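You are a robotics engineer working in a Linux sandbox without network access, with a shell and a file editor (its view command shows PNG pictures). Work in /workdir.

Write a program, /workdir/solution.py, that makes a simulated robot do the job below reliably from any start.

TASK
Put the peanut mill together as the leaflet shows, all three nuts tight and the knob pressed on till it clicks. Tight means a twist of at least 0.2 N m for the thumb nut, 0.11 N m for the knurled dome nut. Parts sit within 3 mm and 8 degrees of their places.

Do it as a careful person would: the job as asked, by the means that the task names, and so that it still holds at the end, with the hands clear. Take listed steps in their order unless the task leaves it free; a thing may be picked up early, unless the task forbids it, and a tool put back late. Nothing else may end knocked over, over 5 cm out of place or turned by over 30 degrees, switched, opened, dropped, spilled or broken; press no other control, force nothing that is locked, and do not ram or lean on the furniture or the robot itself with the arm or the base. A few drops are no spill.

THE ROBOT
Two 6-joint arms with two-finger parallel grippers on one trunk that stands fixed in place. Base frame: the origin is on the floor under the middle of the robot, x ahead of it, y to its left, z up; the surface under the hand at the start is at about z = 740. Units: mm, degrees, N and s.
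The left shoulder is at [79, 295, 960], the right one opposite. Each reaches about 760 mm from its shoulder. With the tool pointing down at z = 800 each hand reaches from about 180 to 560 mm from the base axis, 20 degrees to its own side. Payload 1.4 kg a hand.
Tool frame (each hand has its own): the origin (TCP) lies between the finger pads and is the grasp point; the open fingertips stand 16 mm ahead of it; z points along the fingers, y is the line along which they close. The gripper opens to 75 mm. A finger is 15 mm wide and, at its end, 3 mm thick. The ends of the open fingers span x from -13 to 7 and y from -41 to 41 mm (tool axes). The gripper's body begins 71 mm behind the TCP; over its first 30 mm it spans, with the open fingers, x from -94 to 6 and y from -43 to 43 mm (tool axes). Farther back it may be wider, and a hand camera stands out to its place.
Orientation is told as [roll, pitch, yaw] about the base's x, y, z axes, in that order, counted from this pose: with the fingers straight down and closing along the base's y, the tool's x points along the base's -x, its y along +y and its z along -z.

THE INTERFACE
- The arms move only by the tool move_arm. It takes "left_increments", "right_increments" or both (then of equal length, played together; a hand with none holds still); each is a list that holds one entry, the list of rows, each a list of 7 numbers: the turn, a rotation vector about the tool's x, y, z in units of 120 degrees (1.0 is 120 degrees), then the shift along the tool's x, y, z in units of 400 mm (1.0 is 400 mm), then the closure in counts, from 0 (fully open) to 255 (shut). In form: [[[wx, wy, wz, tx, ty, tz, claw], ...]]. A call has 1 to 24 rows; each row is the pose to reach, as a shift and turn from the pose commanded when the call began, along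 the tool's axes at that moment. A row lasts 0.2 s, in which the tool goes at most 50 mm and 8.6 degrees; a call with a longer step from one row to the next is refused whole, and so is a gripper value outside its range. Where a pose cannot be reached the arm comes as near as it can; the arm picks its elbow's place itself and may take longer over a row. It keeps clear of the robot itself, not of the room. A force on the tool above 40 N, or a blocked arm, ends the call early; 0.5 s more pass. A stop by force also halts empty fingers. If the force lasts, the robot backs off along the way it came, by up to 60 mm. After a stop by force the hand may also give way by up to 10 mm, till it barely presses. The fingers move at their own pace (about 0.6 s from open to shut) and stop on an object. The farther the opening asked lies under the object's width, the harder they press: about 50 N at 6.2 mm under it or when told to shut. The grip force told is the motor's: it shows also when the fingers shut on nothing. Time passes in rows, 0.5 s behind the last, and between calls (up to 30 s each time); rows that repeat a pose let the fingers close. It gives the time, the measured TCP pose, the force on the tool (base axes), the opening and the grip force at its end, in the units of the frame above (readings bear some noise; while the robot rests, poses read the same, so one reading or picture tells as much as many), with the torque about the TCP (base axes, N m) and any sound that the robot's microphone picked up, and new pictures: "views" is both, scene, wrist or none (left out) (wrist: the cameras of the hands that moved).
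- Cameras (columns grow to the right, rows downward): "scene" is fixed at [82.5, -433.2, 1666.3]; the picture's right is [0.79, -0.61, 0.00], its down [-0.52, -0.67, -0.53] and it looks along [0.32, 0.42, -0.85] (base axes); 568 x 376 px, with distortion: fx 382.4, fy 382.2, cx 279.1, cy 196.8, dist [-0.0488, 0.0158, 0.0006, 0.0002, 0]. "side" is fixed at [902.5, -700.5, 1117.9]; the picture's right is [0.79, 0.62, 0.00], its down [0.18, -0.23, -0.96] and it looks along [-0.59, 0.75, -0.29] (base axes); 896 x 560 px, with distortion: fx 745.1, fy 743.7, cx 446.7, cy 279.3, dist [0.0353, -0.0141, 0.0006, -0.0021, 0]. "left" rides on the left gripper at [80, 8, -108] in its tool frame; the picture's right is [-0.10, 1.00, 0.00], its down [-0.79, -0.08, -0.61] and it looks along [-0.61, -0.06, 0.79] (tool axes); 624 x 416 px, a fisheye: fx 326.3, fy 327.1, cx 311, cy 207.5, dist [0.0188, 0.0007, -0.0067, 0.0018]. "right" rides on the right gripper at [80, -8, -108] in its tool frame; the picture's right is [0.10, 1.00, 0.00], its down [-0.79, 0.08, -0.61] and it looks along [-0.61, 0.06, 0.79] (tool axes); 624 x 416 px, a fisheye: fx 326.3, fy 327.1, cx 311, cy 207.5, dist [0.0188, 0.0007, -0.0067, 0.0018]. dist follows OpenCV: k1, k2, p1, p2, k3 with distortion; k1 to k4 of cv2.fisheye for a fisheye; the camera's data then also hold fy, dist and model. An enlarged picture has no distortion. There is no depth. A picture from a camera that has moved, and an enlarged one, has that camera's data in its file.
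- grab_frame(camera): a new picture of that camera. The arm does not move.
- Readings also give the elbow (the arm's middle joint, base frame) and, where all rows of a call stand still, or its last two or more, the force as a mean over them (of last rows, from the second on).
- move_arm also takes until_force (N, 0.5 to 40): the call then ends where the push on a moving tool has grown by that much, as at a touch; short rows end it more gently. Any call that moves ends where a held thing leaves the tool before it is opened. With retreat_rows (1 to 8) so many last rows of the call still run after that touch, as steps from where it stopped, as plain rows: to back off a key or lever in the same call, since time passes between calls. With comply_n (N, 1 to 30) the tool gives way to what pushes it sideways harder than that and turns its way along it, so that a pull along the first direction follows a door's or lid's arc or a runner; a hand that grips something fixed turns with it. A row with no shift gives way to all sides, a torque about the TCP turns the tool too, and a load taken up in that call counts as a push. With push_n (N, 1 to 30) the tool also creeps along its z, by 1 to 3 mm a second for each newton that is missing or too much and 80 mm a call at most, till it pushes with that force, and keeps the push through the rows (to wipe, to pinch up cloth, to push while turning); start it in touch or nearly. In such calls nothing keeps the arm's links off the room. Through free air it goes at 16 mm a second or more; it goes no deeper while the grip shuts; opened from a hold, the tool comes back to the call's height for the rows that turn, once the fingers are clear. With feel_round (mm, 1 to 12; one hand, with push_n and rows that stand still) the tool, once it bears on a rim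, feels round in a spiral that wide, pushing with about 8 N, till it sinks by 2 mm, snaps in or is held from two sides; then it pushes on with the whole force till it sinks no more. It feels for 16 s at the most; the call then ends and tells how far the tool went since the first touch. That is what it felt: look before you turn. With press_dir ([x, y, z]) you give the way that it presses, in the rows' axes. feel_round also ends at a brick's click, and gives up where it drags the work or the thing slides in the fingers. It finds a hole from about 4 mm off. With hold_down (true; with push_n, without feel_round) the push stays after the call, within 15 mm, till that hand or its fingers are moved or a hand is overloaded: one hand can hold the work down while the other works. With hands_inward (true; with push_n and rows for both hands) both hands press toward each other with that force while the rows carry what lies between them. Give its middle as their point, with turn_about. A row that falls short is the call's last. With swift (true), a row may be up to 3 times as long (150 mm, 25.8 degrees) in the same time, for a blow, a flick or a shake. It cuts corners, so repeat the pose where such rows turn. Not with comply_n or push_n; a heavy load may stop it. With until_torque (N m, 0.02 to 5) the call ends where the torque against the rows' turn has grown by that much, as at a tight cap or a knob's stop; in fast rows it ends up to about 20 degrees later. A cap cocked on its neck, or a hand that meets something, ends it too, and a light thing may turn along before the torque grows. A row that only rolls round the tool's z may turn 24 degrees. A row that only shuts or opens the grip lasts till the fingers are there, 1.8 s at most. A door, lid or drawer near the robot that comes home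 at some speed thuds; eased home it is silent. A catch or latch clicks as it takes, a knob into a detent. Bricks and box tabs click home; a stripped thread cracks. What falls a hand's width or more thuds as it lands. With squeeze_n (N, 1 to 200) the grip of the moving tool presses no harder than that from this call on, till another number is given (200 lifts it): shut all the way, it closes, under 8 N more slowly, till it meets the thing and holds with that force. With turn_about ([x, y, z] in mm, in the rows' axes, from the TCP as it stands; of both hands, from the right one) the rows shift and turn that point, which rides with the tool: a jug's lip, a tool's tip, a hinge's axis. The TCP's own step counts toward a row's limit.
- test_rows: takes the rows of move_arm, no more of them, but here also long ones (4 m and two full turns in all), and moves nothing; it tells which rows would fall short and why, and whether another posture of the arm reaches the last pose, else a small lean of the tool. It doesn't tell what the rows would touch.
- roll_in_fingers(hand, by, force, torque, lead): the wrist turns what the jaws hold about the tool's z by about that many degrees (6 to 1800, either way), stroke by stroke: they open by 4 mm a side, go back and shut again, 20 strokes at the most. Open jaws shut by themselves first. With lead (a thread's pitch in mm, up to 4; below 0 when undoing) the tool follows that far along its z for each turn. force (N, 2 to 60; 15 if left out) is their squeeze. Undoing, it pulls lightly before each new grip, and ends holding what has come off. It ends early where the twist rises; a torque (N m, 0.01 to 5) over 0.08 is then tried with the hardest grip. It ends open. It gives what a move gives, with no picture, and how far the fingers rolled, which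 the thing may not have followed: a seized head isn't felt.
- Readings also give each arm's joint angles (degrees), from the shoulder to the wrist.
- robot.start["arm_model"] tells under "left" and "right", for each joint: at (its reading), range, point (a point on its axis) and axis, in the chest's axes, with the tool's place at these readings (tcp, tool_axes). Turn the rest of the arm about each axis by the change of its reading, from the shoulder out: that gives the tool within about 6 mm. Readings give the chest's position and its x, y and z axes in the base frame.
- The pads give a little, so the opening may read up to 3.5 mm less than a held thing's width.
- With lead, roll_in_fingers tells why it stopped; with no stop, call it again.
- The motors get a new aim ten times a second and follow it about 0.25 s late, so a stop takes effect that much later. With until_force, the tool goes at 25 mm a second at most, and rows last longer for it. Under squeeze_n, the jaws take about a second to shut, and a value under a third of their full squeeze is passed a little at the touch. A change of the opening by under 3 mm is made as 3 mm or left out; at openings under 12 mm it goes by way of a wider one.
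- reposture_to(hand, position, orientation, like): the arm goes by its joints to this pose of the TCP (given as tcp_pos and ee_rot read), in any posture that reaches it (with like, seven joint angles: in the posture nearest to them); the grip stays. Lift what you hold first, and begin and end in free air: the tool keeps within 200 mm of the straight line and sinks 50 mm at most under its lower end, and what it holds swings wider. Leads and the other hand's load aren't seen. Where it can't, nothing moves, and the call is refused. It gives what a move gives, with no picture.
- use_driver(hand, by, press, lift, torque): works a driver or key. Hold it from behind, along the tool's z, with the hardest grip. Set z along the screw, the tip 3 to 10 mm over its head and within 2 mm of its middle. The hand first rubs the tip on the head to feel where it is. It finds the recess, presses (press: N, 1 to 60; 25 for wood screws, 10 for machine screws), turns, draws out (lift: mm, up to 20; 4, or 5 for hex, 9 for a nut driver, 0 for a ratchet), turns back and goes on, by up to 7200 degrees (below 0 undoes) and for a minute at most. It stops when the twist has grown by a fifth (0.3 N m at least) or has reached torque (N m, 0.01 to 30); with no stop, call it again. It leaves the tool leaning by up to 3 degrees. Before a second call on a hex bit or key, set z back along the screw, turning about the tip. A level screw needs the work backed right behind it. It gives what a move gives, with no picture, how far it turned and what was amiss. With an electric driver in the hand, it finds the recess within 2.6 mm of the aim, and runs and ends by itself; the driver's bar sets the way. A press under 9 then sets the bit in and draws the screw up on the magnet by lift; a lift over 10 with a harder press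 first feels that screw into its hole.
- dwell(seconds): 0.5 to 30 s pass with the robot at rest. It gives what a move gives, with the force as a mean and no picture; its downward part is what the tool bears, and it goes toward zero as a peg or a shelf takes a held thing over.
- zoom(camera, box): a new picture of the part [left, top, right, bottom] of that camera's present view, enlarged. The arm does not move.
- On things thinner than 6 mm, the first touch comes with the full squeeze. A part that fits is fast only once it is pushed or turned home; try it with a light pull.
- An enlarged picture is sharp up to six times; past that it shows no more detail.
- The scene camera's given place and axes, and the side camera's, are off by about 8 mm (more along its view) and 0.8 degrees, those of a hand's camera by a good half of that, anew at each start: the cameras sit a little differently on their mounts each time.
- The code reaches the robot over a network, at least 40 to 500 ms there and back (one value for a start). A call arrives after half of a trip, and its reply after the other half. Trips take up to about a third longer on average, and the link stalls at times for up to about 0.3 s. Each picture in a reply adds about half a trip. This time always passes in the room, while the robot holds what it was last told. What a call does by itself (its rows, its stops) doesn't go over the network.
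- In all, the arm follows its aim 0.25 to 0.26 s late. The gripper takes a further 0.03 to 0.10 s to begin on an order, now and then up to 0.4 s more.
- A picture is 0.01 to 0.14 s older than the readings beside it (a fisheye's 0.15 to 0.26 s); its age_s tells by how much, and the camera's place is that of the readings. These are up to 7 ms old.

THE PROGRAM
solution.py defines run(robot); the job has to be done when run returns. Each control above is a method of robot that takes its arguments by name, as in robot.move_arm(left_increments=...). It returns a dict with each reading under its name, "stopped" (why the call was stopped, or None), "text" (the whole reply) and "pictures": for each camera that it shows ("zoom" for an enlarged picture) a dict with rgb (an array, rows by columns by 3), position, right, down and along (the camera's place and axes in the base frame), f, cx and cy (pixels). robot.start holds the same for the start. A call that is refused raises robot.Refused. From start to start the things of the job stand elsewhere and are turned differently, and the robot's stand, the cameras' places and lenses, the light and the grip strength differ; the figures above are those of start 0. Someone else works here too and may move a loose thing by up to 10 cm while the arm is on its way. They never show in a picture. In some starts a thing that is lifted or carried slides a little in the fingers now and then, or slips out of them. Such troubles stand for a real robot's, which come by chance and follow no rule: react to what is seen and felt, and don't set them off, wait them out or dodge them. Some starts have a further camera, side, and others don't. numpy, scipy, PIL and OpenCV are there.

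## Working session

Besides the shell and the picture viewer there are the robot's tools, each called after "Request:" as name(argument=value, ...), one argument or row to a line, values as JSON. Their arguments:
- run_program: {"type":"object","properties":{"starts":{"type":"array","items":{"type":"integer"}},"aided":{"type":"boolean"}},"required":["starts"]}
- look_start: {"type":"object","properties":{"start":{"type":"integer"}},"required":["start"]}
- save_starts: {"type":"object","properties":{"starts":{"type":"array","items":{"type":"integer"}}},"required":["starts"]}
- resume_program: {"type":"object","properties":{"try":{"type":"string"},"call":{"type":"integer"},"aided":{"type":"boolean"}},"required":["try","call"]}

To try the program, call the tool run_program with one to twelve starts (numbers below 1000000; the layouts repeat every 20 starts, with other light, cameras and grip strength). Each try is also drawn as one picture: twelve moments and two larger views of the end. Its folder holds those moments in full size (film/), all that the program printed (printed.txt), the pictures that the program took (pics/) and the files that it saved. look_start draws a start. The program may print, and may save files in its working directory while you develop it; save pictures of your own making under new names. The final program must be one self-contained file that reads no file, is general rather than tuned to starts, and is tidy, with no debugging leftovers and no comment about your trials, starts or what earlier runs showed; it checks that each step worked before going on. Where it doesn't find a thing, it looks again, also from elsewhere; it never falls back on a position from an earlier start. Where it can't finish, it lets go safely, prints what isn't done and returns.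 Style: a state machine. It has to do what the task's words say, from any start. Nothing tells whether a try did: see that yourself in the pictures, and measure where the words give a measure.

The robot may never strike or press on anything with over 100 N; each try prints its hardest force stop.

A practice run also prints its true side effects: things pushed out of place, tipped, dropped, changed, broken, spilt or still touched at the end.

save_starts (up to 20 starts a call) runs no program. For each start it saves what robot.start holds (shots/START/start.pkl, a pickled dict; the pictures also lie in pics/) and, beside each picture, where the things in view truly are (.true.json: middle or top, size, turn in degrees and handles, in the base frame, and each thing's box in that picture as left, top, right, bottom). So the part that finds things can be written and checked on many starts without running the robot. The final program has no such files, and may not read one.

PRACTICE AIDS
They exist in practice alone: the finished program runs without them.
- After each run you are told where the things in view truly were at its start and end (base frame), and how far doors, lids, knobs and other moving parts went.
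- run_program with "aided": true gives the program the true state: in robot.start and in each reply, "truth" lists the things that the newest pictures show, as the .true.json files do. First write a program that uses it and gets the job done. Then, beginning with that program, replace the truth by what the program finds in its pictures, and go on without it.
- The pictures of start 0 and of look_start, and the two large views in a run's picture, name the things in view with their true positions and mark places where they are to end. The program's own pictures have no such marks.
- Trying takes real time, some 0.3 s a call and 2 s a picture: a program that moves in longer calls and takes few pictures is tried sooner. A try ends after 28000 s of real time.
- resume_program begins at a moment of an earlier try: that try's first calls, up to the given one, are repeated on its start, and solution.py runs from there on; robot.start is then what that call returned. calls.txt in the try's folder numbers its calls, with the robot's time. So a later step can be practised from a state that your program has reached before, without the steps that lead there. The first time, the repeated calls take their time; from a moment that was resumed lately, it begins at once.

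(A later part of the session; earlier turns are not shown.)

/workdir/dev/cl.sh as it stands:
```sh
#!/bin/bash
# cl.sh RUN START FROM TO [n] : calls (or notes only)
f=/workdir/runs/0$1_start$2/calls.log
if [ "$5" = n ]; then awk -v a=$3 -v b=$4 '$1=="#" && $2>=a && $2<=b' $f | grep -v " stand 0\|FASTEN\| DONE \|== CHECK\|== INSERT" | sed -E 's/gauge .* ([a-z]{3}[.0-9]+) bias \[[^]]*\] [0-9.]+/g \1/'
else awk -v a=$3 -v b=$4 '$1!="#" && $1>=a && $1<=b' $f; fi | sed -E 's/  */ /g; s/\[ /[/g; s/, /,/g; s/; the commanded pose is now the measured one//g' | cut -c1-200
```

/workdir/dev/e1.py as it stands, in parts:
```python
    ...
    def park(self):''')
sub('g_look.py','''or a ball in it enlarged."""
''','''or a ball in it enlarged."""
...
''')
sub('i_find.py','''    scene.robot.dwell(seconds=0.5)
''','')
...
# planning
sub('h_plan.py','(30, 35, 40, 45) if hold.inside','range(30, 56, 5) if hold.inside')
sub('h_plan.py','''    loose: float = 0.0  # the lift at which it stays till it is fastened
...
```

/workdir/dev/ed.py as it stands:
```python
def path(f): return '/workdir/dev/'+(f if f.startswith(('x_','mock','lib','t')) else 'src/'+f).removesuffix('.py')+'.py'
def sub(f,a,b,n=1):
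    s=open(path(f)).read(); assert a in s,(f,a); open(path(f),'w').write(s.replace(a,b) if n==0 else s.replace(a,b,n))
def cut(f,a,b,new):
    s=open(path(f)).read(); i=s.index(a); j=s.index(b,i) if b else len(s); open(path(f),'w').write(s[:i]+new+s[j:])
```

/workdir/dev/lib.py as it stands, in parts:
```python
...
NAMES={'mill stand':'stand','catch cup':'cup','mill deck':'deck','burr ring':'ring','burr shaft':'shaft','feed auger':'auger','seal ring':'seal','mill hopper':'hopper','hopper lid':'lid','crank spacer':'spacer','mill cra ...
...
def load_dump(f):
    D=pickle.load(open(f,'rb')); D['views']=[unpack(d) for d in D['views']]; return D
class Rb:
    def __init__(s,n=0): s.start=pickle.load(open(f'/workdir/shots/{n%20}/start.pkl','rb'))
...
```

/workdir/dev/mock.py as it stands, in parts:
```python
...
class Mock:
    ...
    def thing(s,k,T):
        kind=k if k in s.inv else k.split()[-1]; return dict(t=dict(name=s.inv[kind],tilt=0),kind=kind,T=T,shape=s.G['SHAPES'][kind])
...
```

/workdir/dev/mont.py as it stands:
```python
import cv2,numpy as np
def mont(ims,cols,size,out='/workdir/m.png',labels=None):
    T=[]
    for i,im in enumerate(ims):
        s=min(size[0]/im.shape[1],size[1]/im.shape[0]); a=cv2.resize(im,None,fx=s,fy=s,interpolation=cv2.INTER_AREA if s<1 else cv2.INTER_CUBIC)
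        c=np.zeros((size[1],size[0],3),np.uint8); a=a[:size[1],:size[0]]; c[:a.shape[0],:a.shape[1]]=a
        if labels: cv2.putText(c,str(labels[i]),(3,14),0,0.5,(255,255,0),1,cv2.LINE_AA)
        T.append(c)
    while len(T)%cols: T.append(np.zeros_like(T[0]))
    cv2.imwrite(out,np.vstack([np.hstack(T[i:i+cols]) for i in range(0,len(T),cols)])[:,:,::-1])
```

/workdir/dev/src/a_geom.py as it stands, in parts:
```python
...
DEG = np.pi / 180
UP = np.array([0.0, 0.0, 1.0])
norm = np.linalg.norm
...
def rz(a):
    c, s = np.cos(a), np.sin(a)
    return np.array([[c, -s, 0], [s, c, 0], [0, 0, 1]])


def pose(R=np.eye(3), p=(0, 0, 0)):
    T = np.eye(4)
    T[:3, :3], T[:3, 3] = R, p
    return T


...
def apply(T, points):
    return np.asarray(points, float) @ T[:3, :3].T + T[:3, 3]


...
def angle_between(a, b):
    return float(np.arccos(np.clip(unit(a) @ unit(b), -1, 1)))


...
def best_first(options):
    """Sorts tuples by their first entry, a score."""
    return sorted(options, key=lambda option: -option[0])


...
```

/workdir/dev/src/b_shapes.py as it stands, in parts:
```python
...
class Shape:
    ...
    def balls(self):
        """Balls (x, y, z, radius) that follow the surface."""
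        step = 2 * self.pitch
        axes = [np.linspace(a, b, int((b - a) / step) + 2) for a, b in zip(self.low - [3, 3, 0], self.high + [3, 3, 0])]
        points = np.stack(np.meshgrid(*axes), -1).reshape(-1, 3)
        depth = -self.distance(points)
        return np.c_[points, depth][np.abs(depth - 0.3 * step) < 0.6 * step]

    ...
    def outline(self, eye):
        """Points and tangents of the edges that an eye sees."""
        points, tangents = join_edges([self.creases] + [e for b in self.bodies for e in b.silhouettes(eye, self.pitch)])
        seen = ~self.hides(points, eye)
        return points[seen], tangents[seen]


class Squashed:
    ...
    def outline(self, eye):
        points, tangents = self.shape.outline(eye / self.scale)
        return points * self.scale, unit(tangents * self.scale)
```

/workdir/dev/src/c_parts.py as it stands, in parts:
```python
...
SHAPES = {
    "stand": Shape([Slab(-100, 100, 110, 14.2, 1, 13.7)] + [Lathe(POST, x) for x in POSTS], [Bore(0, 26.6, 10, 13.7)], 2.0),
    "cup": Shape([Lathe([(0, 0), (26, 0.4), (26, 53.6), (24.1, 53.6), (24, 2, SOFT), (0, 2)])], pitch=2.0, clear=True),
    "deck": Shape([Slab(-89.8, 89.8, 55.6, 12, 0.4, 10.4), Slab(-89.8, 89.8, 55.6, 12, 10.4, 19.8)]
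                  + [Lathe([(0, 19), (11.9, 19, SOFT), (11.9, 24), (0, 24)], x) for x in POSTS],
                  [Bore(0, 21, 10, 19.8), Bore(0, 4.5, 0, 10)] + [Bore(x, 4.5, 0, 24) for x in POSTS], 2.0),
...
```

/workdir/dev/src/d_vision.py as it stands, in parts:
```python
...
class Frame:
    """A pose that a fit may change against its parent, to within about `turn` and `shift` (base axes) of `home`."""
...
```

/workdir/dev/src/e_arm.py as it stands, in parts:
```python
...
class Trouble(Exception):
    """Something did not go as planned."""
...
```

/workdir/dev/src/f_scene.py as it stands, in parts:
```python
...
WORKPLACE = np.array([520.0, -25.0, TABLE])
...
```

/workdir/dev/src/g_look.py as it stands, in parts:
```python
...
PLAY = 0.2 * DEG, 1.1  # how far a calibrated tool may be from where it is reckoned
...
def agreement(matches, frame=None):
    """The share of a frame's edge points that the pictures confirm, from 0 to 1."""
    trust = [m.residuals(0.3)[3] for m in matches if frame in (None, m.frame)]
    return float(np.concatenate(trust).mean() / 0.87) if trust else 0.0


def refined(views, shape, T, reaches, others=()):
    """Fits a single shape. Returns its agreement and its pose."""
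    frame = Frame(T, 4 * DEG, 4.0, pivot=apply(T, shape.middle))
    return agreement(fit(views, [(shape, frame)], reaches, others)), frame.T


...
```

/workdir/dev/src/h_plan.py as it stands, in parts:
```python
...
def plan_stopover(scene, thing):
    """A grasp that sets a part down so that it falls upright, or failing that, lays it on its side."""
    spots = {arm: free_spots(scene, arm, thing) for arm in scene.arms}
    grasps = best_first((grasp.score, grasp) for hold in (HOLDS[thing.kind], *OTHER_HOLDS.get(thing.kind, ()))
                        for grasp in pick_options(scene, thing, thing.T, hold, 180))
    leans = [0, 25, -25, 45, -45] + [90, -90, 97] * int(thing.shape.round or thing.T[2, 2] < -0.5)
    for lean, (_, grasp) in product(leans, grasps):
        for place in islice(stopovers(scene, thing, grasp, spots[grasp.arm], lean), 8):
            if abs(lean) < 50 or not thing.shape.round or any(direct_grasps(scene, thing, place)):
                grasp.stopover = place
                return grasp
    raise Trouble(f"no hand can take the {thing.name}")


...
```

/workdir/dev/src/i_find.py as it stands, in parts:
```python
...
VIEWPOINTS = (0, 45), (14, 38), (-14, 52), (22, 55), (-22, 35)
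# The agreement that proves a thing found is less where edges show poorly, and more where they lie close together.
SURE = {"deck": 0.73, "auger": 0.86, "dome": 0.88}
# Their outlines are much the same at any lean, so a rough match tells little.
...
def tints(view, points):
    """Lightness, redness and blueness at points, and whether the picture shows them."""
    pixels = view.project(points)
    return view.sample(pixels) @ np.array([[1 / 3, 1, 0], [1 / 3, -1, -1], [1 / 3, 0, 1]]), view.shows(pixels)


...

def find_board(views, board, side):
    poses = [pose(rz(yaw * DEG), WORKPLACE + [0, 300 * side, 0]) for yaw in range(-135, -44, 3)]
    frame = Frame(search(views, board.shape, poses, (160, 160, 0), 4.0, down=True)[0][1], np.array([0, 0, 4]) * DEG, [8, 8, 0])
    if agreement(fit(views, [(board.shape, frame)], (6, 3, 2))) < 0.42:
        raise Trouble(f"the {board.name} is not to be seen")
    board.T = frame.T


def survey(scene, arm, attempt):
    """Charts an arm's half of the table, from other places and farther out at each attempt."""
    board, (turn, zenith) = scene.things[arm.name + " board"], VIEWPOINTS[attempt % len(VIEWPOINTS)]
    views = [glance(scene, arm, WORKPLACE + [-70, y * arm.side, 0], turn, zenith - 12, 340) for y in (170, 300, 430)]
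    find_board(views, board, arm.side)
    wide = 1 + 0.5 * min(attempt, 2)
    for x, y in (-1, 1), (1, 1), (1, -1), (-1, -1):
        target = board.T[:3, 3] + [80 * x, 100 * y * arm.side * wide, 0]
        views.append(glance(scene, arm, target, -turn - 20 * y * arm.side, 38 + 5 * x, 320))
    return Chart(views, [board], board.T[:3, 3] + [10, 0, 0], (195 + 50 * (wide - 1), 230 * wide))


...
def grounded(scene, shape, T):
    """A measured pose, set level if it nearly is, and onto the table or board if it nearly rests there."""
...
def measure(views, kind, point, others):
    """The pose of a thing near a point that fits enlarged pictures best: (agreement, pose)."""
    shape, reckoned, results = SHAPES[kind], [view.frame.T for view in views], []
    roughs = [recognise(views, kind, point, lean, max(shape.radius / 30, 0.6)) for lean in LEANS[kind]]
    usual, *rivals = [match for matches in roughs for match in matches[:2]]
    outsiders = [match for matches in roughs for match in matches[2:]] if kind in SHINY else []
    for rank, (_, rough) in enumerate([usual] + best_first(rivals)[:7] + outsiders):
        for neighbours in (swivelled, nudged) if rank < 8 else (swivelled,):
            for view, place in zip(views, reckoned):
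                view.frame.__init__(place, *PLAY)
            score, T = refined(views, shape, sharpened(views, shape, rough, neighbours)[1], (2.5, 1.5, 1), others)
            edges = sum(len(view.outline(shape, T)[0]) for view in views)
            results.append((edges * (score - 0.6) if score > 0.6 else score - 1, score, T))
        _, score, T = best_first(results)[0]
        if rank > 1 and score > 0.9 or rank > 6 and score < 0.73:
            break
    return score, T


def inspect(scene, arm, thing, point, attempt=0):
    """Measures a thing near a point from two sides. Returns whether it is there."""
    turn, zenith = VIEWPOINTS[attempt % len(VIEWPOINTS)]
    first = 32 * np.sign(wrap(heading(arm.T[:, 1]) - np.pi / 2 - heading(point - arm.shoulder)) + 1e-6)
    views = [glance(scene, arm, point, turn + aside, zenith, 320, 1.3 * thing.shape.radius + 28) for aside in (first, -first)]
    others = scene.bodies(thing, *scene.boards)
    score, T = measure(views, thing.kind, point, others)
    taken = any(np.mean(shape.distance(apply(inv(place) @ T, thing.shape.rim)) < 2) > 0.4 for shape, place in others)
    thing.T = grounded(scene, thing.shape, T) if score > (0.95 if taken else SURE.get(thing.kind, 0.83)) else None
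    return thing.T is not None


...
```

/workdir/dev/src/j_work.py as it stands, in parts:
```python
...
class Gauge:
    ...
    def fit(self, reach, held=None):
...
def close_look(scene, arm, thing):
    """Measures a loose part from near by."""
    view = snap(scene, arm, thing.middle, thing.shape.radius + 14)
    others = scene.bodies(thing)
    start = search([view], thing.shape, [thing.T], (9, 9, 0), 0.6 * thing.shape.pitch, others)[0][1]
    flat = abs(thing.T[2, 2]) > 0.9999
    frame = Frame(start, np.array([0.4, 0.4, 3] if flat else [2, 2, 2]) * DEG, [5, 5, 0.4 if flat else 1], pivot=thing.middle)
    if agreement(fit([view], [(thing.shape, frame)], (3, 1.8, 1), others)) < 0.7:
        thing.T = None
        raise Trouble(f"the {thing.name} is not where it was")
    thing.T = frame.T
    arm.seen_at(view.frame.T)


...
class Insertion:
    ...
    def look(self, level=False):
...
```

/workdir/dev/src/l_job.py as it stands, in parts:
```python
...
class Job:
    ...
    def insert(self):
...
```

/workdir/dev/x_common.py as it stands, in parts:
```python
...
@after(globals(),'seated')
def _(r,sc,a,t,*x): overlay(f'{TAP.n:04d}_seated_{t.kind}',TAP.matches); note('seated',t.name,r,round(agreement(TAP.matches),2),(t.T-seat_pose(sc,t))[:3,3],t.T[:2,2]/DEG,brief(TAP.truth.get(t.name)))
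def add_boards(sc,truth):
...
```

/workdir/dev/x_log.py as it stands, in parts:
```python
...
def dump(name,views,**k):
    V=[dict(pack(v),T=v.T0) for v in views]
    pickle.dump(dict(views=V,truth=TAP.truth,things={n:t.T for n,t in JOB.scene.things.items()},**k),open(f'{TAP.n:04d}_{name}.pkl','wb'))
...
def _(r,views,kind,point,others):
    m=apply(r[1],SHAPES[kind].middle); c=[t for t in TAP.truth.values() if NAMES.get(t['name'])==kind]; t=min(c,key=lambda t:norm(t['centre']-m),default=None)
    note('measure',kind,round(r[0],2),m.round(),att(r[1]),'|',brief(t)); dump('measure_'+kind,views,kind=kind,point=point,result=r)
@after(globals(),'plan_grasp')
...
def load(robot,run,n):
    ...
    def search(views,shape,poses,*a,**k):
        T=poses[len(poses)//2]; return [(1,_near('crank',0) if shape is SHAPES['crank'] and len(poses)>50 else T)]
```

```bash
cd /workdir/dev; sed -n 158,224p src/b_shapes.py; cat src/c_parts.py | cut -c1-190 | tail -22
```

```text
        exposed = np.abs(self.distance(points)) < 0.3
        self.creases = points[exposed], tangents[exposed]
        self.low, self.high = points.min(0), points.max(0)
        self.middle = (self.low + self.high) / 2
        self.round = all(isinstance(body, (Lathe, Coil)) for body in bodies)
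        self.radius = norm(points - self.middle, axis=1).max()
        self.phases = np.arange(8 if isinstance(bodies[-1], Coil) else 1) * np.pi / 4

    def distance(self, P):
        d = np.minimum.reduce([b.distance(P) for b in self.bodies])
        for bore in self.bores:
            d = np.maximum(d, -bore.distance(P))
        return d

    @cached_property
    def balls(self):
        """Balls (x, y, z, radius) that follow the surface."""
        step = 2 * self.pitch
        axes = [np.linspace(a, b, int((b - a) / step) + 2) for a, b in zip(self.low - [3, 3, 0], self.high + [3, 3, 0])]
        points = np.stack(np.meshgrid(*axes), -1).reshape(-1, 3)
        depth = -self.distance(points)
        return np.c_[points, depth][np.abs(depth - 0.3 * step) < 0.6 * step]

    @cached_property
    def rim(self):
        """Points on which the shape can rest."""
        eyes = 1e4 * np.array([[1, 0, 0], [0.7, 0.7, 0], [0, 1, 0], [-0.7, 0.7, 0]])
        return join_edges([self.creases] + [e for b, eye in product(self.bodies, eyes) for e in b.silhouettes(eye, 3)])[0]

    def hides(self, points, eye, margin=-0.15):
        """Which of the points this shape hides from the eye (all in its own frame)."""
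        hidden = np.zeros(len(points), bool)
        if self.clear:
            return hidden
        rays = unit(eye - points) + 1e-9
        ends = np.stack([(self.low - 2 - points) / rays, (self.high + 2 - points) / rays])
        t, leave = np.maximum(ends.min(0).max(1), 0.4), ends.max(0).min(1)
        live = np.flatnonzero(t < leave)
        stride = 0.4
        while len(live):
            d = self.distance(points[live] + rays[live] * t[live, None])
            hidden[live] = d < margin
            t[live] += np.maximum(d, stride)
            stride = min(stride * 1.35, 3.0)
            live = live[~hidden[live] & (t[live] < leave[live])]
        return hidden

    def outline(self, eye):
        """Points and tangents of the edges that an eye sees."""
        points, tangents = join_edges([self.creases] + [e for b in self.bodies for e in b.silhouettes(eye, self.pitch)])
        seen = ~self.hides(points, eye)
        return points[seen], tangents[seen]


class Squashed:
    """A soft shape that is narrowed along its y axis."""

    def __init__(self, shape, ratio):
        self.shape, self.scale = shape, np.array([1, ratio, 1])
        self.middle, self.radius, self.pitch, self.round, self.phases = shape.middle, shape.radius, shape.pitch, True, [0]

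    def hides(self, points, eye, margin):
        return self.shape.hides(points / self.scale, eye / self.scale, margin)

    def outline(self, eye):
        points, tangents = self.shape.outline(eye / self.scale)
        return points * self.scale, unit(tangents * self.scale)
SHAPES = {
    "stand": Shape([Slab(-100, 100, 110, 14.2, 1, 13.7)] + [Lathe(POST, x) for x in POSTS], [Bore(0, 26.6, 10, 13.7)], 2.0),
    "cup": Shape([Lathe([(0, 0), (26, 0.4), (26, 53.6), (24.1, 53.6), (24, 2, SOFT), (0, 2)])], pitch=2.0, clear=True),
    "deck": Shape([Slab(-89.8, 89.8, 55.6, 12, 0.4, 10.4), Slab(-89.8, 89.8, 55.6, 12, 10.4, 19.8)]
                  + [Lathe([(0, 19), (11.9, 19, SOFT), (11.9, 24), (0, 24)], x) for x in POSTS],
                  [Bore(0, 21, 10, 19.8), Bore(0, 4.5, 0, 10)] + [Bore(x, 4.5, 0, 24) for x in POSTS], 2.0),
    "ring": Shape([Lathe([(14, 0), (20, 0.5), (20, 18.8), (19.1, 20), (14.5, 20), (14, 19, SOFT)])]),
    "shaft": Shape([Lathe([(0, 0), (3.9, 0), (3.9, 10, SOFT), (12.2, 10.5), (5.9, 30, SOFT), (3.95, 30, SOFT), (3.95, 109), (2.95, 109, SOFT), (2.95, 121), (0, 121)])]),
    "auger": Shape([Lathe([(4.6, 0.2), (7, 0.2), (7, 29.8), (4.6, 29.8)]), Coil(8, 2, 6.5, 2, 28)], pitch=0.8),
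    "seal": Shape([Lathe([(20.8, 0.5), (27.15, 0.5), (27.15, 3.5), (20.8, 3.5)])], pitch=1.6),
    "hopper": Shape([Lathe([(21, 0), (27, 0), (27, 10, SOFT), (30.1, 26.8, SOFT), (30.1, 50.6), (27.7, 50.6), (28, 26, SOFT)]),
                     Slab(22, 89.2, 25.9, 6.3, 0, 5.1), Slab(-89.2, -22, 25.9, 6.3, 0, 5.1)], [Bore(x, 4.5, 0, 5.1) for x in POSTS], 2.0),
    "nut": Shape([Lathe([(4, 0), (9, 0), (9, 4.8, SOFT), (13.55, 4.8), (13.55, 13.8), (12.6, 15), (4.75, 15)])], pitch=1.0),
    "lid": Shape([Lathe([(4.5, 0), (27, 0), (27, 6.5, SOFT), (30, 6.5), (30, 9.8), (11, 9.8), (11, 24), (4.4, 24)])], pitch=1.6),
    "spacer": Shape([Lathe([(4.4, 0.4), (10.05, 0.4), (10.05, 4.6), (4.4, 4.6)])], pitch=0.8),
    "crank": Shape([Lathe([(0, 0), (10.9, 0), (10.9, 12.1), (0, 12.1)]), Slab(6, 77, 12, 0.5, 0, 5),
                    Lathe([(0, 4), (4, 4, SOFT), (4, 22.6), (0, 22.6)], PIN_X)], [Bore(0, 3.9, 0, 12.1, True)], 1.0),
    "dome": Shape([Lathe([(0, 12), (3.5, 12, SOFT), (3.5, 0), (12.2, 0), (12.2, 11.2), (10.1, 15.2), (5.5, 17.2, SOFT), (0, 18)])], pitch=1.0),
    "knob": Shape([Lathe([(0, 18), (4, 18, SOFT), (4, 0), (10, 0), (13.65, 26, SOFT), (11.1, 34.6), (6, 36.4, SOFT), (0, 37)])], pitch=1.0),
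    "left board": Shape([BOARD, Slab(-8, 18, 26, 1, 8, 19, 20), Slab(-74, -50, 60, 1, 8, 18, -85)], pitch=4.0),
    "right board": Shape([BOARD, Slab(-23.5, -16.5, 26, 1, 8, 18, -105)] + [Slab(x, x + 7.5, 30, 1, 8, 18, -60) for x in (10, 66.5)], pitch=4.0),
}
```

```bash
cd /workdir/dev; cat > t32.py <<'EOF'
from lib import *
F=sorted(glob.glob('/workdir/runs/02[2-9]_start*/*measure_*.pkl'))[int(sys.argv[1])::2]; out=[]
for f in F:
    D=load_dump(f); k=D['kind']; sh=SHAPES[k]; V=D['views']; T=D['result'][1]
    others=[(SHAPES[n if n in SHAPES else n.split()[-1]],X) for n,X in D['things'].items() if X is not None and 'board' not in n and norm(X[:2,3]-D['point'][:2])>12]
    for v in V: v.frame.__init__(v.frame.T,*PLAY)
    s,T=refined(V,sh,T,(1.5,1),others); m=apply(T,sh.middle)
    c=[t for t in D['truth'].values() if NAMES.get(t['name'])==k]; t=min(c,key=lambda t:norm(t['centre']-m))
    r=dict(f=f,kind=k,s=s,T=T,frames=[v.frame.T for v in V],d=norm(t['centre']-m),tilt=t['tilt'],lean=angle_between(T[:3,2],UP)/DEG)
    for g in (0.35,0.5,0.8): r[g]=[search([v],sh,[T],0.5,g,others)[0][0] for v in V]
    P=apply(T,sh.balls[:,:3])[None]; r['tint']=[]
    for v in V:
        c,seen=tints(v,P); r['tint'].append(np.median(c[0],0))
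    out.append(r)
pickle.dump(out,open(f'/tmp/feat{sys.argv[1]}.pkl','wb'))
EOF
(timeout 560 python3 t32.py 0 > /tmp/f0.txt 2>&1 &); time timeout 560 python3 t32.py 1 2>&1 | tail -3; sleep 5; cat /tmp/f0.txt | tail -3; ls -la /tmp/feat*
```

```text
-rw-r--r-- 1 agent agent 287963 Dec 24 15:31 /tmp/feat0.pkl
-rw-r--r-- 1 agent agent 287118 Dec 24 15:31 /tmp/feat1.pkl
real	0m37.380s
user	0m35.562s
sys	0m0.921s
```

```bash
cd /workdir/dev; cat > t33.py <<'EOF'
import pickle,numpy as np
R=pickle.load(open('/tmp/feat0.pkl','rb'))+pickle.load(open('/tmp/feat1.pkl','rb'))
REV=("ring","auger","seal","spacer")
def ok(r):
    e=abs(r['lean']-r['tilt']); e=min(e,abs(180-r['lean']-r['tilt'])) if r['kind'] in REV else e
    return 'T' if r['d']<28 and e<7 else 'P' if r['d']<40 else 'F'
f=lambda a:' '.join(f'{100*x:.0f}' for x in a)
for k in sorted({r['kind'] for r in R}):
    print(k,{c:sum(r['kind']==k and ok(r)==c for r in R) for c in 'TPF'})
    for name,g in ('s',lambda r:r['s']),(.35,lambda r:np.mean(r[.35])),(.5,lambda r:np.mean(r[.5])),(.8,lambda r:np.mean(r[.8])):
        v={c:sorted(g(r) for r in R if r['kind']==k and ok(r)==c) for c in 'TPF'}
        print('   ',name,'T',f(v['T'][:4]),'med',f([np.median(v['T'])]),'| P',f(v['P'][::-1][:4]),'| F',f(v['F'][::-1][:5]))
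EOF
python3 t33.py
```

```text
auger {'T': 41, 'P': 0, 'F': 14}
    s T 70 70 71 74 med 91 | P  | F 76 64 61 61 60
    0.35 T 30 30 33 37 med 64 | P  | F 28 27 27 27 22
    0.5 T 29 36 38 38 med 63 | P  | F 30 29 28 28 25
    0.8 T 27 30 33 34 med 58 | P  | F 28 28 27 25 25
crank {'T': 41, 'P': 3, 'F': 14}
    s T 83 86 86 88 med 93 | P 74 71 49 | F 82 81 80 77 75
    0.35 T 48 56 58 61 med 72 | P 42 40 27 | F 51 40 37 37 35
    0.5 T 49 56 58 61 med 70 | P 45 40 32 | F 56 41 39 38 37
    0.8 T 49 54 58 59 med 67 | P 45 37 34 | F 59 45 41 39 38
cup {'T': 42, 'P': 0, 'F': 6}
    s T 81 86 88 88 med 93 | P  | F 66 65 65 57 51
    0.35 T 49 50 51 52 med 60 | P  | F 24 22 18 18 17
    0.5 T 49 52 53 53 med 60 | P  | F 29 26 21 19 18
    0.8 T 46 48 50 51 med 58 | P  | F 34 29 22 22 18
deck {'T': 34, 'P': 11, 'F': 5}
    s T 74 78 78 80 med 85 | P 90 79 74 70 | F 67 50 47 45 43
    0.35 T 37 52 52 53 med 57 | P 65 55 54 53 | F 40 30 29 26 22
    0.5 T 39 54 54 54 med 58 | P 64 55 53 52 | F 42 36 33 27 26
    0.8 T 40 53 53 53 med 57 | P 61 55 51 51 | F 45 45 42 32 27
dome {'T': 43, 'P': 3, 'F': 27}
    s T 80 96 96 97 med 99 | P 83 83 74 | F 89 85 84 84 82
    0.35 T 40 55 55 58 med 66 | P 43 40 35 | F 47 37 36 36 35
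    0.5 T 41 52 53 54 med 64 | P 45 44 37 | F 49 38 38 38 36
    0.8 T 40 46 46 48 med 60 | P 45 45 35 | F 52 43 41 36 35
hopper {'T': 41, 'P': 0, 'F': 1}
    s T 75 85 86 88 med 93 | P  | F 49
    0.35 T 65 72 74 74 med 79 | P  | F 9
    0.5 T 66 72 74 74 med 78 | P  | F 9
    0.8 T 65 69 70 71 med 75 | P  | F 9
knob {'T': 41, 'P': 0, 'F': 3}
    s T 77 88 95 96 med 98 | P  | F 85 82 80
    0.35 T 50 57 71 71 med 73 | P  | F 24 20 15
    0.5 T 54 59 68 69 med 71 | P  | F 26 23 16
    0.8 T 51 58 64 64 med 67 | P  | F 26 19 15
lid {'T': 42, 'P': 0, 'F': 4}
    s T 85 87 88 88 med 91 | P  | F 72 72 69 47
    0.35 T 64 70 71 71 med 73 | P  | F 32 21 20 15
    0.5 T 68 70 71 71 med 73 | P  | F 32 25 23 17
    0.8 T 66 67 69 69 med 71 | P  | F 33 27 24 19
nut {'T': 80, 'P': 0, 'F': 1}
    s T 93 93 94 95 med 97 | P  | F 85
    0.35 T 54 54 55 55 med 70 | P  | F 28
    0.5 T 52 52 52 53 med 70 | P  | F 28
    0.8 T 50 50 50 50 med 70 | P  | F 25
ring {'T': 42, 'P': 0, 'F': 2}
    s T 96 96 96 97 med 98 | P  | F 57 54
    0.35 T 75 75 76 76 med 79 | P  | F 35 17
    0.5 T 71 71 72 72 med 77 | P  | F 36 19
    0.8 T 66 66 66 68 med 75 | P  | F 37 22
seal {'T': 41, 'P': 0, 'F': 0}
    s T 98 98 99 99 med 99 | P  | F 
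    0.35 T 86 86 86 86 med 87 | P  | F 
    0.5 T 86 86 86 86 med 87 | P  | F 
    0.8 T 83 83 84 84 med 84 | P  | F 
shaft {'T': 35, 'P': 0, 'F': 24}
    s T 61 62 74 84 med 90 | P  | F 67 66 66 63 60
    0.35 T 43 46 52 64 med 68 | P  | F 37 35 35 33 33
    0.5 T 45 48 56 64 med 68 | P  | F 43 40 39 38 37
    0.8 T 43 43 52 63 med 65 | P  | F 51 48 47 44 44
spacer {'T': 39, 'P': 0, 'F': 1}
    s T 98 99 99 99 med 99 | P  | F 85
    0.35 T 73 74 74 74 med 75 | P  | F 26
    0.5 T 71 72 72 73 med 74 | P  | F 28
    0.8 T 66 66 66 66 med 68 | P  | F 28
```

```bash
cd /workdir/dev; sed -i '/^for k in sorted/,$d' t33.py; cat >> t33.py <<'EOF'
for r in sorted(R,key=lambda r:r['kind']):
    o=np.mean(r[.35])
    if (o>0.36 and ok(r)!='T') or (o<0.52 and ok(r)=='T'): print(ok(r),r['f'][14:].replace('_measure','').replace('start','')[:-4],f([r['s']]),'|',f(r[.35]),'d',round(r['d']),'lean',round(r['lean']),r['tilt'])
EOF
python3 t33.py
```

```text
T 024_83/0151_auger 95 | 51 47 d 9 lean 91 90
T 024_87/0127_auger 94 | 58 39 d 12 lean 90 90
T 024_93/0136_auger 71 | 32 48 d 17 lean 88 90
T 027_102/0120_auger 86 | 44 44 d 13 lean 92 90
T 027_110/0120_auger 70 | 40 34 d 5 lean 91 90
T 022_53/0121_auger 81 | 24 50 d 16 lean 89 90
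T 023_62/0120_auger 85 | 27 32 d 14 lean 88 90
T 023_73/0122_auger 79 | 29 44 d 16 lean 93 90
T 024_82/0120_auger 91 | 48 47 d 12 lean 90 90
T 024_90/0120_auger 70 | 36 31 d 6 lean 92 90
T 024_98/0121_auger 74 | 30 30 d 9 lean 89 90
T 027_107/0128_auger 89 | 50 43 d 12 lean 92 90
T 027_113/0122_auger 81 | 45 47 d 15 lean 90 90
T 027_119/0122_auger 79 | 56 36 d 8 lean 92 90
P 022_40/0190_crank 71 | 45 39 d 12 lean 85 76
F 022_50/0300_crank 63 | 40 34 d 179 lean 32 66
F 022_59/0197_crank 64 | 51 52 d 64 lean 179 0
P 024_87/0186_crank 74 | 36 44 d 18 lean 35 0
T 027_100/0284_crank 83 | 53 44 d 11 lean 81 76
F 022_50/0306_crank 48 | 20 54 d 220 lean 70 66
F 027_100/0278_crank 75 | 17 63 d 187 lean 101 76
T 023_74/0115_cup 81 | 48 49 d 4 lean 1 0
T 027_119/0115_cup 92 | 52 48 d 2 lean 1 0
T 022_49/0139_cup 89 | 52 51 d 5 lean 15 15
T 024_92/0127_cup 89 | 54 49 d 9 lean 1 0
P 022_40/0106_deck 62 | 40 40 d 9 lean 8 0
P 022_42/0102_deck 90 | 62 68 d 11 lean 180 0
F 022_49/0097_deck 67 | 27 52 d 100 lean 167 0
P 022_50/0097_deck 64 | 37 41 d 12 lean 8 0
P 022_50/0109_deck 64 | 42 38 d 9 lean 11 0
P 022_59/0103_deck 70 | 60 49 d 7 lean 171 0
P 022_40/0101_deck 62 | 41 39 d 8 lean 8 0
P 022_50/0247_deck 79 | 53 52 d 7 lean 169 0
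P 022_52/0103_deck 57 | 39 41 d 11 lean 170 9
P 022_53/0096_deck 74 | 57 52 d 13 lean 168 0
T 024_81/0097_deck 78 | 55 49 d 2 lean 1 0
T 024_98/0097_deck 74 | 57 18 d 9 lean 0 0
F 024_82/0208_dome 82 | 44 50 d 104 lean 169 28
T 024_82/1418_dome 80 | 17 63 d 8 lean 178 180
P 022_42/0214_dome 74 | 47 34 d 10 lean 59 28
F 023_74/0192_dome 76 | 42 31 d 216 lean 92 0
P 024_82/0190_dome 83 | 42 44 d 11 lean 67 28
F 027_119/0192_dome 74 | 58 14 d 175 lean 83 0
T 027_108/1421_knob 77 | 54 45 d 15 lean 79 82
T 024_83/0114_shaft 62 | 24 61 d 8 lean 1 0
T 027_102/0108_shaft 74 | 68 23 d 10 lean 0 0
F 022_59/0241_shaft 63 | 36 38 d 250 lean 98 0
```

```bash
cd /workdir/dev; cat > t34.py <<'EOF'
from lib import *
F=sorted(glob.glob('/workdir/runs/02[2-9]_start*/*survey_*.pkl'))[int(sys.argv[1])::2]; out=[]
for f in F:
    D=load_dump(f); h='left' if 'left' in f else 'right'; side=1 if h=='left' else -1; sh=SHAPES[h+' board']; V=D['views'][:3]
    if h+' board' not in D['truth']: continue
    t=np.array(D['truth'][h+' board']['centre']); res=[]; t0=time.time()
    for x,y in product((-80,80),(220,380)):
        poses=[pose(rz(yaw*DEG),WORKPLACE+[x,y*side,0]) for yaw in range(-135,-44,3)]
        s0,T=search(V,sh,poses,(84,84,0),4.0,down=True)[0]
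        frame=Frame(T,np.array([0,0,4])*DEG,[8,8,0]); a=agreement(fit(V,[(sh,frame)],(6,3,2)))
        res.append((norm((frame.T[:3,3]-t)[:2]),s0,a,search(V,sh,[frame.T],(2,2,0),1.5,down=True)[0][0],search(V,sh,[frame.T],(2,2,0),2.5,down=True)[0][0]))
    out.append((f,norm((D['things'][h+' board'][:3,3]-t)[:2]),res,time.time()-t0))
pickle.dump(out,open(f'/tmp/brd{sys.argv[1]}.pkl','wb'))
EOF
(timeout 560 python3 t34.py 0 > /tmp/f0.txt 2>&1 &); time timeout 560 python3 t34.py 1 2>&1 | tail -3; sleep 8; cat > t35.py <<'EOF'
import pickle,numpy as np
R=pickle.load(open('/tmp/brd0.pkl','rb'))+pickle.load(open('/tmp/brd1.pkl','rb')); print(len(R),R[0][3])
f=lambda a:' '.join(f'{100*x:.0f}' for x in a)
print('old bad',[(r[0][14:],round(r[1])) for r in R if r[1]>24])
for i in range(1,5):
    print(i,'T',f(sorted(max([c[i] for c in r[2] if c[0]<24],default=0) for r in R)[:10]),'F',f(sorted((c[i] for r in R for c in r[2] if c[0]>=24),reverse=True)[:10]),'wrong',[r[0][14:27] for r in R if max(r[2],key=lambda c:c[i])[0]>24])
EOF
python3 t35.py
```

```text
103 1.96083664894104
old bad [('027_start100/0143_survey_right.pkl', 259)]
1 T 0 0 38 40 40 41 42 42 42 42 F 50 48 47 47 47 46 45 44 44 44 wrong ['024_start87/0', '027_start108/', '027_start107/']
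2 T 0 0 54 55 58 59 59 60 61 62 F 75 72 70 65 65 65 64 64 62 61 wrong ['024_start87/0', '027_start104/', '027_start107/']
3 T 0 0 41 42 45 46 46 47 48 48 F 54 54 44 41 41 41 41 41 41 41 wrong ['024_start87/0', '027_start107/']
4 T 0 0 43 46 47 47 48 49 49 49 F 54 54 48 48 46 45 45 44 43 43 wrong ['024_start87/0', '027_start107/']
real	2m2.291s
user	1m49.608s
sys	0m0.260s
```

```bash
cd /workdir/dev; cat >> t35.py <<'EOF'
print()
for r in R:
    T=[c for c in r[2] if c[0]<32]; Fs=[c for c in r[2] if c[0]>=32]
    if not T or Fs and max(c[3] for c in T)-max(c[3] for c in Fs)<0.1: print(r[0][14:],[(round(c[0]),f(c[1:])) for c in r[2]])
EOF
python3 t35.py | tail -n +8
```

```text
027_start111/0143_survey_right.pkl [(56, '39 56 40 41'), (59, '33 56 39 40'), (6, '43 72 49 48'), (6, '43 72 49 48')]
022_start52/0173_survey_right.pkl [(112, '32 41 39 41'), (12, '26 38 31 35'), (6, '44 62 48 50'), (6, '47 62 48 50')]
```

```bash
cd /workdir/dev; cat > /tmp/e.py <<'EOF'
import sys; sys.path.insert(0,'/workdir/dev')
from ed import *
cut('i_find.py','def find_board(','def survey(','''def find_board(views, board, side):
    """Pale wood shows poorly on a wooden table, so the best match in each quarter of its side gets a closer look."""
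    matches = []
    for x, y in product((-80, 80), (220, 380)):
        poses = [pose(rz(yaw * DEG), WORKPLACE + [x, y * side, 0]) for yaw in range(-135, -44, 3)]
        frame = Frame(search(views, board.shape, poses, (84, 84, 0), 4.0, down=True)[0][1], np.array([0, 0, 4]) * DEG, [8, 8, 0])
        fit(views, [(board.shape, frame)], (6, 3, 2))
        matches.append((search(views, board.shape, [frame.T], (2, 2, 0), 1.5, down=True)[0][0], frame.T))
    score, T = best_first(matches)[0]
    if score < 0.36:
        raise Trouble(f"the {board.name} is not to be seen")
    board.T = T


''')
sub('i_find.py','''# The agreement that proves a thing found is less where edges show poorly, and more where they lie close together.
SURE = {"deck": 0.73, "auger": 0.86, "dome": 0.88}''','''# The agreement and the clarity that prove a thing found. They differ where its edges show poorly or lie close together.
SURE = {"deck": (0.73, 0.44), "cup": (0.79, 0.38), "auger": (0.86, 0.3), "crank": (0.8, 0.43), "other": (0.83, 0.48), "dome": (0.88, 0.48)}''')
sub('i_find.py','fits enlarged pictures best: (agreement, pose)."""','fits enlarged pictures best: ((agreement, clarity), pose)."""')
sub('i_find.py','''else score - 1, score, T))
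        _, score, T = best_first(results)[0]
        if rank > 1 and score > 0.9 or rank > 6 and score < 0.73:
            break
    return score, T''','''else score - 1, (score, clarity(views, shape, T, others)), T))
        _, scores, T = best_first(results)[0]
        if rank > 1 and scores[0] > 0.9 or rank > 6 and scores[0] < 0.73:
            break
    return scores, T''')
sub('i_find.py','''    score, T = measure(views, thing.kind, point, others)
''','''    scores, T = measure(views, thing.kind, point, others)
''')
sub('i_find.py','''    thing.T = grounded(scene, thing.shape, T) if score > (0.95 if taken else SURE.get(thing.kind, 0.83)) else None
''','''    needed = (0.95, 0.5) if taken else SURE.get(thing.kind, SURE["other"])
    thing.T = grounded(scene, thing.shape, T) if np.greater(scores, needed).all() else None
''')
sub('g_look.py','''def refined(''','''def clarity(views, shape, T, others=()):
    """How well the pictures' edges run along a shape's outline. Unlike the agreement, it is low on patterned cloth or print."""
    return search(views, shape, [T], 0.5, 0.35, others)[0][0]


def refined(''')
sub('h_plan.py','''    raise Trouble(f"no hand can take the {thing.name}")''','''    thing.T = None
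    raise Trouble(f"no hand can take the {thing.name} as it seems to lie")''')
EOF
python3 /tmp/e.py; sed -i "s/note('measure',kind,round(r\[0\],2)/note('measure',kind,np.round(r[0],2)/" x_log.py; sed -i "s/round(agreement(TAP.matches),2),(t.T-seat_pose(sc,t))\[:3,3\],t.T\[:2,2\]\/DEG,/round(agreement(TAP.matches),2),*(() if t.T is None else ((t.T-seat_pose(sc,t))[:3,3],t.T[:2,2]\/DEG)),/" x_common.py; grep -c "t.T is None" x_common.py
./cl.sh 27 102 546 552 | cut -c1-120; grep "^# 55[01] TEXT" ../runs/027_start102/notes.log; ./cl.sh 27 102 1400 1424; ./cl.sh 27 102 1395 1491 n | cut -c1-170
```

```text
1
548 966.5 r approach>step>line 2 [495.2,10.2,905.6] [8.0,-51.2,-38.7] F [2.8,1.7,-0.2] M [0.08,0.01,0.0] 60.0 60.2 
549 967.7 r approach>step>line 2 [495.1,10.1,905.6] [7.9,-51.2,-38.6] F [2.3,1.1,-0.2] M [0.04,-0.02,-0.01] 60.0 59.6 
550 968.7 r approach>step>line 2 [495.1,10.1,905.5] [7.9,-51.2,-38.6] F [0.8,1.7,-1.0] M [0.06,-0.01,0.01] 60.0 60.2 rig
551 969.6 r step>line>reset hand=right position=[495.1,10.1,905.5] orientation=[7.9,-51.2,-38.6] like=[46.1,48.6,0.0,59.
552 970.8 r _w>recover>line 2 [494.6,10.7,905.9] [8.1,-50.8,-38.7] F [2.0,2.8,-0.5] M [-0.01,0.02,0.0] 60.0 60.1 
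# 550 TEXT None ['right hand out of reach, approached as far as the arm can: row 1 (row 1: the arm would meet the other arm; short by 3.0 mm and 0.0 degrees)']
1400 2749.9 r park>travel>sweep 21 [349.9,-371.7,986.0] [-1.5,-22.5,-0.2] F [0.9,-0.3,1.4] M [0.02,0.09,0.05] 39.2 0.0 
1401 2752.3 l press_knob>take_pin>jaws 2 squeeze_n=200 [349.7,371.6,977.6] [1.1,-20.9,-0.6] F [-1.3,-0.4,-0.1] M [0.03,-0.01,-0.05] 49.0 0.0 
1402 2755.5 l take_pin>travel>sweep 12 [493.6,70.2,983.0] [0.5,-31.6,-30.2] F [1.3,-1.3,1.0] M [0.02,0.09,0.03] 49.0 0.1 
1403 2756.8 r __init__>snap>come_to_rest seconds=0.5 [349.2,-371.5,985.3] [-1.5,-22.4,-0.2] F [2.1,0.1,0.8] M [0.0,0.02,0.03] 39.2 0.0 
1405 2759.9 l take_pin>settle>line 8 [510.4,57.3,944.3] [0.4,-31.4,-30.3] F [-0.9,0.7,-0.3] M [0.04,0.01,-0.03] 49.0 0.1 
1406 2761.1 l take_pin>settle>line 2 [512.0,57.3,944.1] [0.4,-31.5,-30.2] F [-2.8,0.3,-0.6] M [0.01,0.04,0.0] 49.0 0.0 
1407 2762.5 l take_pin>grip_on>jaws 2 squeeze_n=200.0 [512.0,57.4,944.2] [0.4,-31.5,-30.2] F [0.4,1.1,-0.4] M [-0.01,0.04,-0.01] 25.2 59.7 
1408 2765.6 l fasten>press_knob>bear_down 12 [511.6,57.5,939.8] [0.5,-30.9,-29.9] F [0.9,0.6,6.2] M [-0.17,0.04,-0.04] 25.2 60.2 
1409 2768.2 l fasten>press_knob>bear_down 9 [511.8,57.9,937.5] [-0.3,-31.0,-29.5] F [-2.2,1.0,8.4] M [-0.26,0.03,-0.01] 25.2 59.8 
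1410 2770.5 l fasten>press_knob>bear_down 8 [511.9,58.3,935.6] [-0.8,-31.1,-29.3] F [-1.8,1.7,12.1] M [-0.34,0.07,-0.01] 25.2 59.6 
1411 2772.9 l fasten>press_knob>bear_down 8 [511.4,58.6,933.9] [-1.1,-30.8,-29.2] F [-1.1,3.3,14.6] M [-0.47,0.09,-0.04] 25.2 60.4 
1412 2775.3 l fasten>press_knob>bear_down 8 push_n=18 press_dir=[0.8542505807758475,-0.018612567768101846,0.5195281682114636] [509.3,59.4,931.7] [-1.1,-33.7,-29.2] F [0.2,1.5,18.7] M [-0.41,0.31,-0.12
1413 2777.7 l fasten>press_knob>bear_down 8 push_n=21 press_dir=[0.8561972252347722,-0.01867882786120632,0.5163113526642253] [506.7,60.6,927.7] [-1.1,-36.7,-29.2] F [-1.4,2.7,20.4] M [-0.35,0.42,-0.15
1414 2780.0 l fasten>press_knob>bear_down 8 push_n=24 press_dir=[0.8595488877462769,-0.018791928948884512,0.5107079135675033] [507.1,61.3,920.8] [-0.8,-40.5,-29.2] F [-1.9,3.7,23.8] M [-0.36,0.35,-0.1
1415 2782.9 l fasten>press_knob>bear_down 8 push_n=27 press_dir=[0.8651165044810707,-0.01897690347127956,0.5012118422474169] [519.6,59.3,936.7] [-0.5,-49.8,-28.9] F [-3.7,1.5,3.3] M [-0.04,0.12,-0.13]
1416 2784.0 l recover>release>relax 2 [519.7,59.4,936.8] [-0.4,-49.8,-28.9] F [-3.2,2.1,3.7] M [-0.02,0.11,-0.08] 25.6 60.1 
1417 2785.7 l recover>release>jaws 2 squeeze_n=200 [520.9,60.0,938.1] [-0.2,-50.2,-29.1] F [0.9,0.5,0.9] M [0.03,0.01,0.01] 41.6 0.1 left hand out of reach,approached as far as the arm can: row 1 (row
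1418 2786.7 l release>jaws>reset hand=left position=[520.9,60.0,938.1] orientation=[-0.2,-50.2,-29.1] like=[27.1,23.0,0.0,98.6,8.3,88.3,-1.3] [520.9,60.8,937.9] [-0.2,-50.1,-29.0] F [-0.5,0.8,-0.3] M 
1419 2787.8 l recover>release>relax 2 [520.9,60.8,938.0] [-0.2,-50.1,-29.0] F [-1.0,-0.2,0.5] M [-0.06,-0.03,0.0] 41.6 0.1 
1420 2789.2 l recover>release>jaws 2 squeeze_n=200 [520.8,60.5,938.0] [-0.2,-50.1,-29.0] F [-0.2,0.6,-0.5] M [0.0,0.02,-0.02] 47.6 0.0 
1421 2791.5 l recover>release>line 8 [488.5,79.5,969.7] [-0.2,-50.1,-28.8] F [1.4,-0.6,0.1] M [0.02,-0.03,0.02] 47.6 0.0 
1422 2794.7 l park>travel>sweep 12 [349.8,374.3,976.9] [0.8,-21.1,-0.7] F [0.7,0.1,1.2] M [0.0,0.03,0.02] 47.6 0.2 
1423 2797.4 l look_from>travel>sweep 9 [368.7,125.1,975.7] [0.7,-34.4,-45.4] F [-3.3,2.1,-1.4] M [-0.02,-0.04,0.04] 47.6 0.0 
1424 2798.7 l glance>look_from>jaws 2 squeeze_n=200 [369.1,124.5,976.2] [0.9,-34.4,-45.6] F [0.0,0.4,-0.2] M [0.02,0.03,-0.02] 74.6 0.1 
# 1398 g dom.93
# 1398 seated knob True 0.91 [-2.48 -0.93 1.33] [0.58 3.56] [514,62,929] yaw 134 tilt 4 z [910,949]
# 1404 g kno.93
# 1407 grip crank's handle 25.2
# 1415 TEXT stopped in row 8 (left hand): the arm was blocked ['heard: snap','stopped in row 8 (left hand): the arm was blocked']
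# 1415 TROUBLE the left arm stopped: stopped in row 8 (left hand): the arm was blocked
# 1415 == RECOVER knob t 2783 cpu 203
# 1417 TEXT None ["left hand out of reach,approached as far as the arm can: row 1 (row 1: the arm can't take that pose from this posture; short by 0.0 mm and 3.0 degrees)
# 1418 TROUBLE the left arm stopped: out of reach
# 1418 == RECOVER knob t 2787 cpu 203
# 1431 g kno.50
# 1433 g kno.86
# 1439 g kno.88
# 1441 g dom.99
# 1441 seated knob True 0.95 [-1.86 -1.33 -1.04] [1.26 3.93] [523,61,928] yaw 133 tilt 4 z [908,947]
# 1441 == ALIGN None t 2819 cpu 210
# 1447 g kno.75
# 1453 g kno.78
# 1456 grip crank's handle 25.2
# 1468 g kno.55
# 1474 g kno.93
# 1478 grip crank's handle 25.2
# 1489 g kno.53
# 1489 == FINISH None t 2908 cpu 220
```

```bash
cd /workdir/dev; for s in 107 108 109 110 111 112 113 114 119; do echo $s; grep "bear_down" ../runs/027_start$s/calls.log | sed -E 's/  */ /g; s/, /,/g; s/press_knob>//; s/hand=.*like=[^]]*\]//' | grep -v "^$" | tail -3 | cut -c1-190; done
```

```text
107
1412 3026.4 l fasten>bear_down 8 push_n=27 press_dir=[0.8013640612689336,0.029704393714991596,0.5974389427385233] [399.5,41.2,914.5] [-3.1,-31.4,-38.2] F [-1.7,2.1,31.6] M [-0.34,0.26,-0.13]
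1413 3027.6 l bear_down>reset  [406.4,36.9,928.5] [-3.1,-34.3,-38.5] F [-1.1,2.1,5.1] M [0.08,0.17,-0.09] 25.4 56.5 
1414 3030.1 l bear_down>line 8 [407.5,34.6,936.2] [-2.5,-25.6,-38.5] F [-0.1,0.7,-0.2] M [0.05,-0.15,0.02] 25.4 55.7 
108
1490 2566.1 r fasten>bear_down 7 [404.7,-42.2,924.6] [-0.6,-23.3,39.6] F [-0.1,0.5,19.5] M [-0.26,-0.17,-0.01] 25.2 53.1 heard: snap
1491 2567.0 r bear_down>reset  [407.8,-38.7,930.2] [-0.8,-24.6,39.8] F [-5.7,-4.1,0.0] M [0.13,-0.1,-0.01] 25.2 53.0 
1492 2568.5 r bear_down>line 5 [406.6,-40.4,933.4] [1.1,-24.2,38.9] F [-5.0,-3.3,0.1] M [0.25,-0.13,0.01] 25.2 52.6 
109
1334 2395.5 l fasten>bear_down 8 push_n=24 press_dir=[0.8203733726190273,-0.021736740624527354,0.5714149487059744] [450.3,56.6,923.3] [-0.4,-32.9,-32.4] F [-1.4,3.8,24.8] M [-0.4,0.36,-0.18]
1335 2396.4 l bear_down>reset  [456.5,55.0,937.3] [-0.2,-35.3,-32.2] F [-4.8,5.2,2.1] M [0.03,0.13,-0.11] 25.4 52.4 
1336 2398.4 l bear_down>line 7 [459.0,54.0,943.6] [1.2,-28.6,-33.1] F [4.5,-1.7,0.7] M [0.0,-0.01,-0.05] 25.4 51.8 
110
1426 2571.6 r fasten>bear_down 8 [439.8,47.3,932.7] [1.2,-32.9,42.4] F [-1.0,0.7,16.1] M [-0.32,-0.12,0.0] 25.5 58.8 
1427 2573.8 r fasten>bear_down 8 push_n=21 press_dir=[0.8493392442554356,-0.028607551246116462,0.5270715854409731] [438.8,46.9,928.4] [1.2,-37.1,42.4] F [-1.0,1.2,20.4] M [-0.38,-0.06,-0.02]
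1428 2576.5 r fasten>bear_down 8 push_n=24 press_dir=[0.8532151757513197,-0.02843798719269444,0.520783203216106] [447.8,50.5,938.5] [0.2,-44.7,42.6] F [-1.5,-1.3,1.7] M [0.11,-0.04,-0.03] 25
111
1476 2597.6 l fasten>bear_down 8 push_n=24 press_dir=[0.812408940444592,-0.020349107106017936,0.5827328953522614] [439.3,35.2,924.4] [-0.6,-32.3,-33.2] F [0.3,3.3,25.3] M [-0.28,0.37,-0.13] 
1477 2598.4 l bear_down>reset  [444.9,33.9,938.8] [-0.3,-34.5,-33.3] F [-0.7,2.4,1.5] M [0.0,0.2,-0.09] 25.4 52.1 
1478 2600.4 l bear_down>line 7 [448.2,32.2,945.4] [1.0,-27.6,-34.0] F [-1.3,1.0,-0.5] M [-0.01,-0.05,-0.02] 25.4 52.0 
112
1276 2393.1 l fasten>bear_down 8 push_n=27 press_dir=[0.7738255009983627,-0.042866063196782773,0.6319466707172258] [449.4,64.7,917.5] [0.8,-32.4,-32.7] F [-1.2,3.3,28.5] M [-0.43,0.32,-0.16]
1277 2394.1 l bear_down>reset  [456.9,62.6,931.9] [1.1,-35.1,-32.6] F [1.2,-0.6,3.8] M [0.02,0.22,-0.03] 25.5 56.2 
1278 2396.1 l bear_down>line 7 [458.1,61.1,939.4] [2.7,-26.7,-33.9] F [-1.9,0.6,0.0] M [0.0,-0.11,0.04] 25.5 55.7 
113
1392 2548.8 l fasten>bear_down 8 push_n=27 press_dir=[0.8596341523717753,-0.013611266747876069,0.5107287513871946] [418.1,61.5,926.9] [-1.1,-39.3,-31.6] F [-2.3,4.2,30.8] M [-0.28,0.55,-0.19
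1393 2549.6 l bear_down>reset  [426.4,60.7,943.2] [-0.4,-42.2,-31.8] F [-0.8,1.7,4.6] M [0.05,0.31,-0.04] 25.3 58.6 
1394 2551.8 l bear_down>line 8 [432.5,56.5,951.8] [1.4,-30.2,-32.5] F [-1.3,1.7,-0.9] M [-0.01,-0.16,0.03] 25.3 59.1 
114
1368 2521.4 r fasten>bear_down 8 push_n=27 press_dir=[0.7917945099799922,-0.07997605088647691,0.605528930151226] [402.1,-31.0,919.0] [2.6,-30.8,36.2] F [-1.4,1.2,26.1] M [-0.33,-0.16,-0.06] 
1369 2522.3 r bear_down>reset  [410.1,-26.8,933.1] [2.4,-33.7,35.9] F [-3.8,-2.2,1.5] M [0.0,-0.09,-0.08] 25.5 52.0 
1370 2524.3 r bear_down>line 7 [407.7,-27.4,939.0] [4.0,-26.7,35.6] F [-0.6,-0.5,0.5] M [0.15,-0.14,0.05] 25.2 52.1 
119
1299 2491.7 l fasten>bear_down 8 push_n=24 press_dir=[0.8423543127157999,0.03362367672968034,0.537874204821363] [382.8,37.3,922.9] [-3.3,-30.3,-36.0] F [-1.0,2.5,26.0] M [-0.17,0.31,-0.04] 2
1300 2492.7 l bear_down>reset  [387.2,34.9,936.9] [-3.5,-32.5,-35.7] F [-3.0,3.7,3.9] M [0.03,0.1,-0.01] 25.0 59.7 
1301 2494.8 l bear_down>line 7 [389.8,34.5,942.5] [-2.2,-28.1,-36.7] F [-1.9,1.6,0.1] M [0.06,0.05,-0.01] 25.0 58.3 
```

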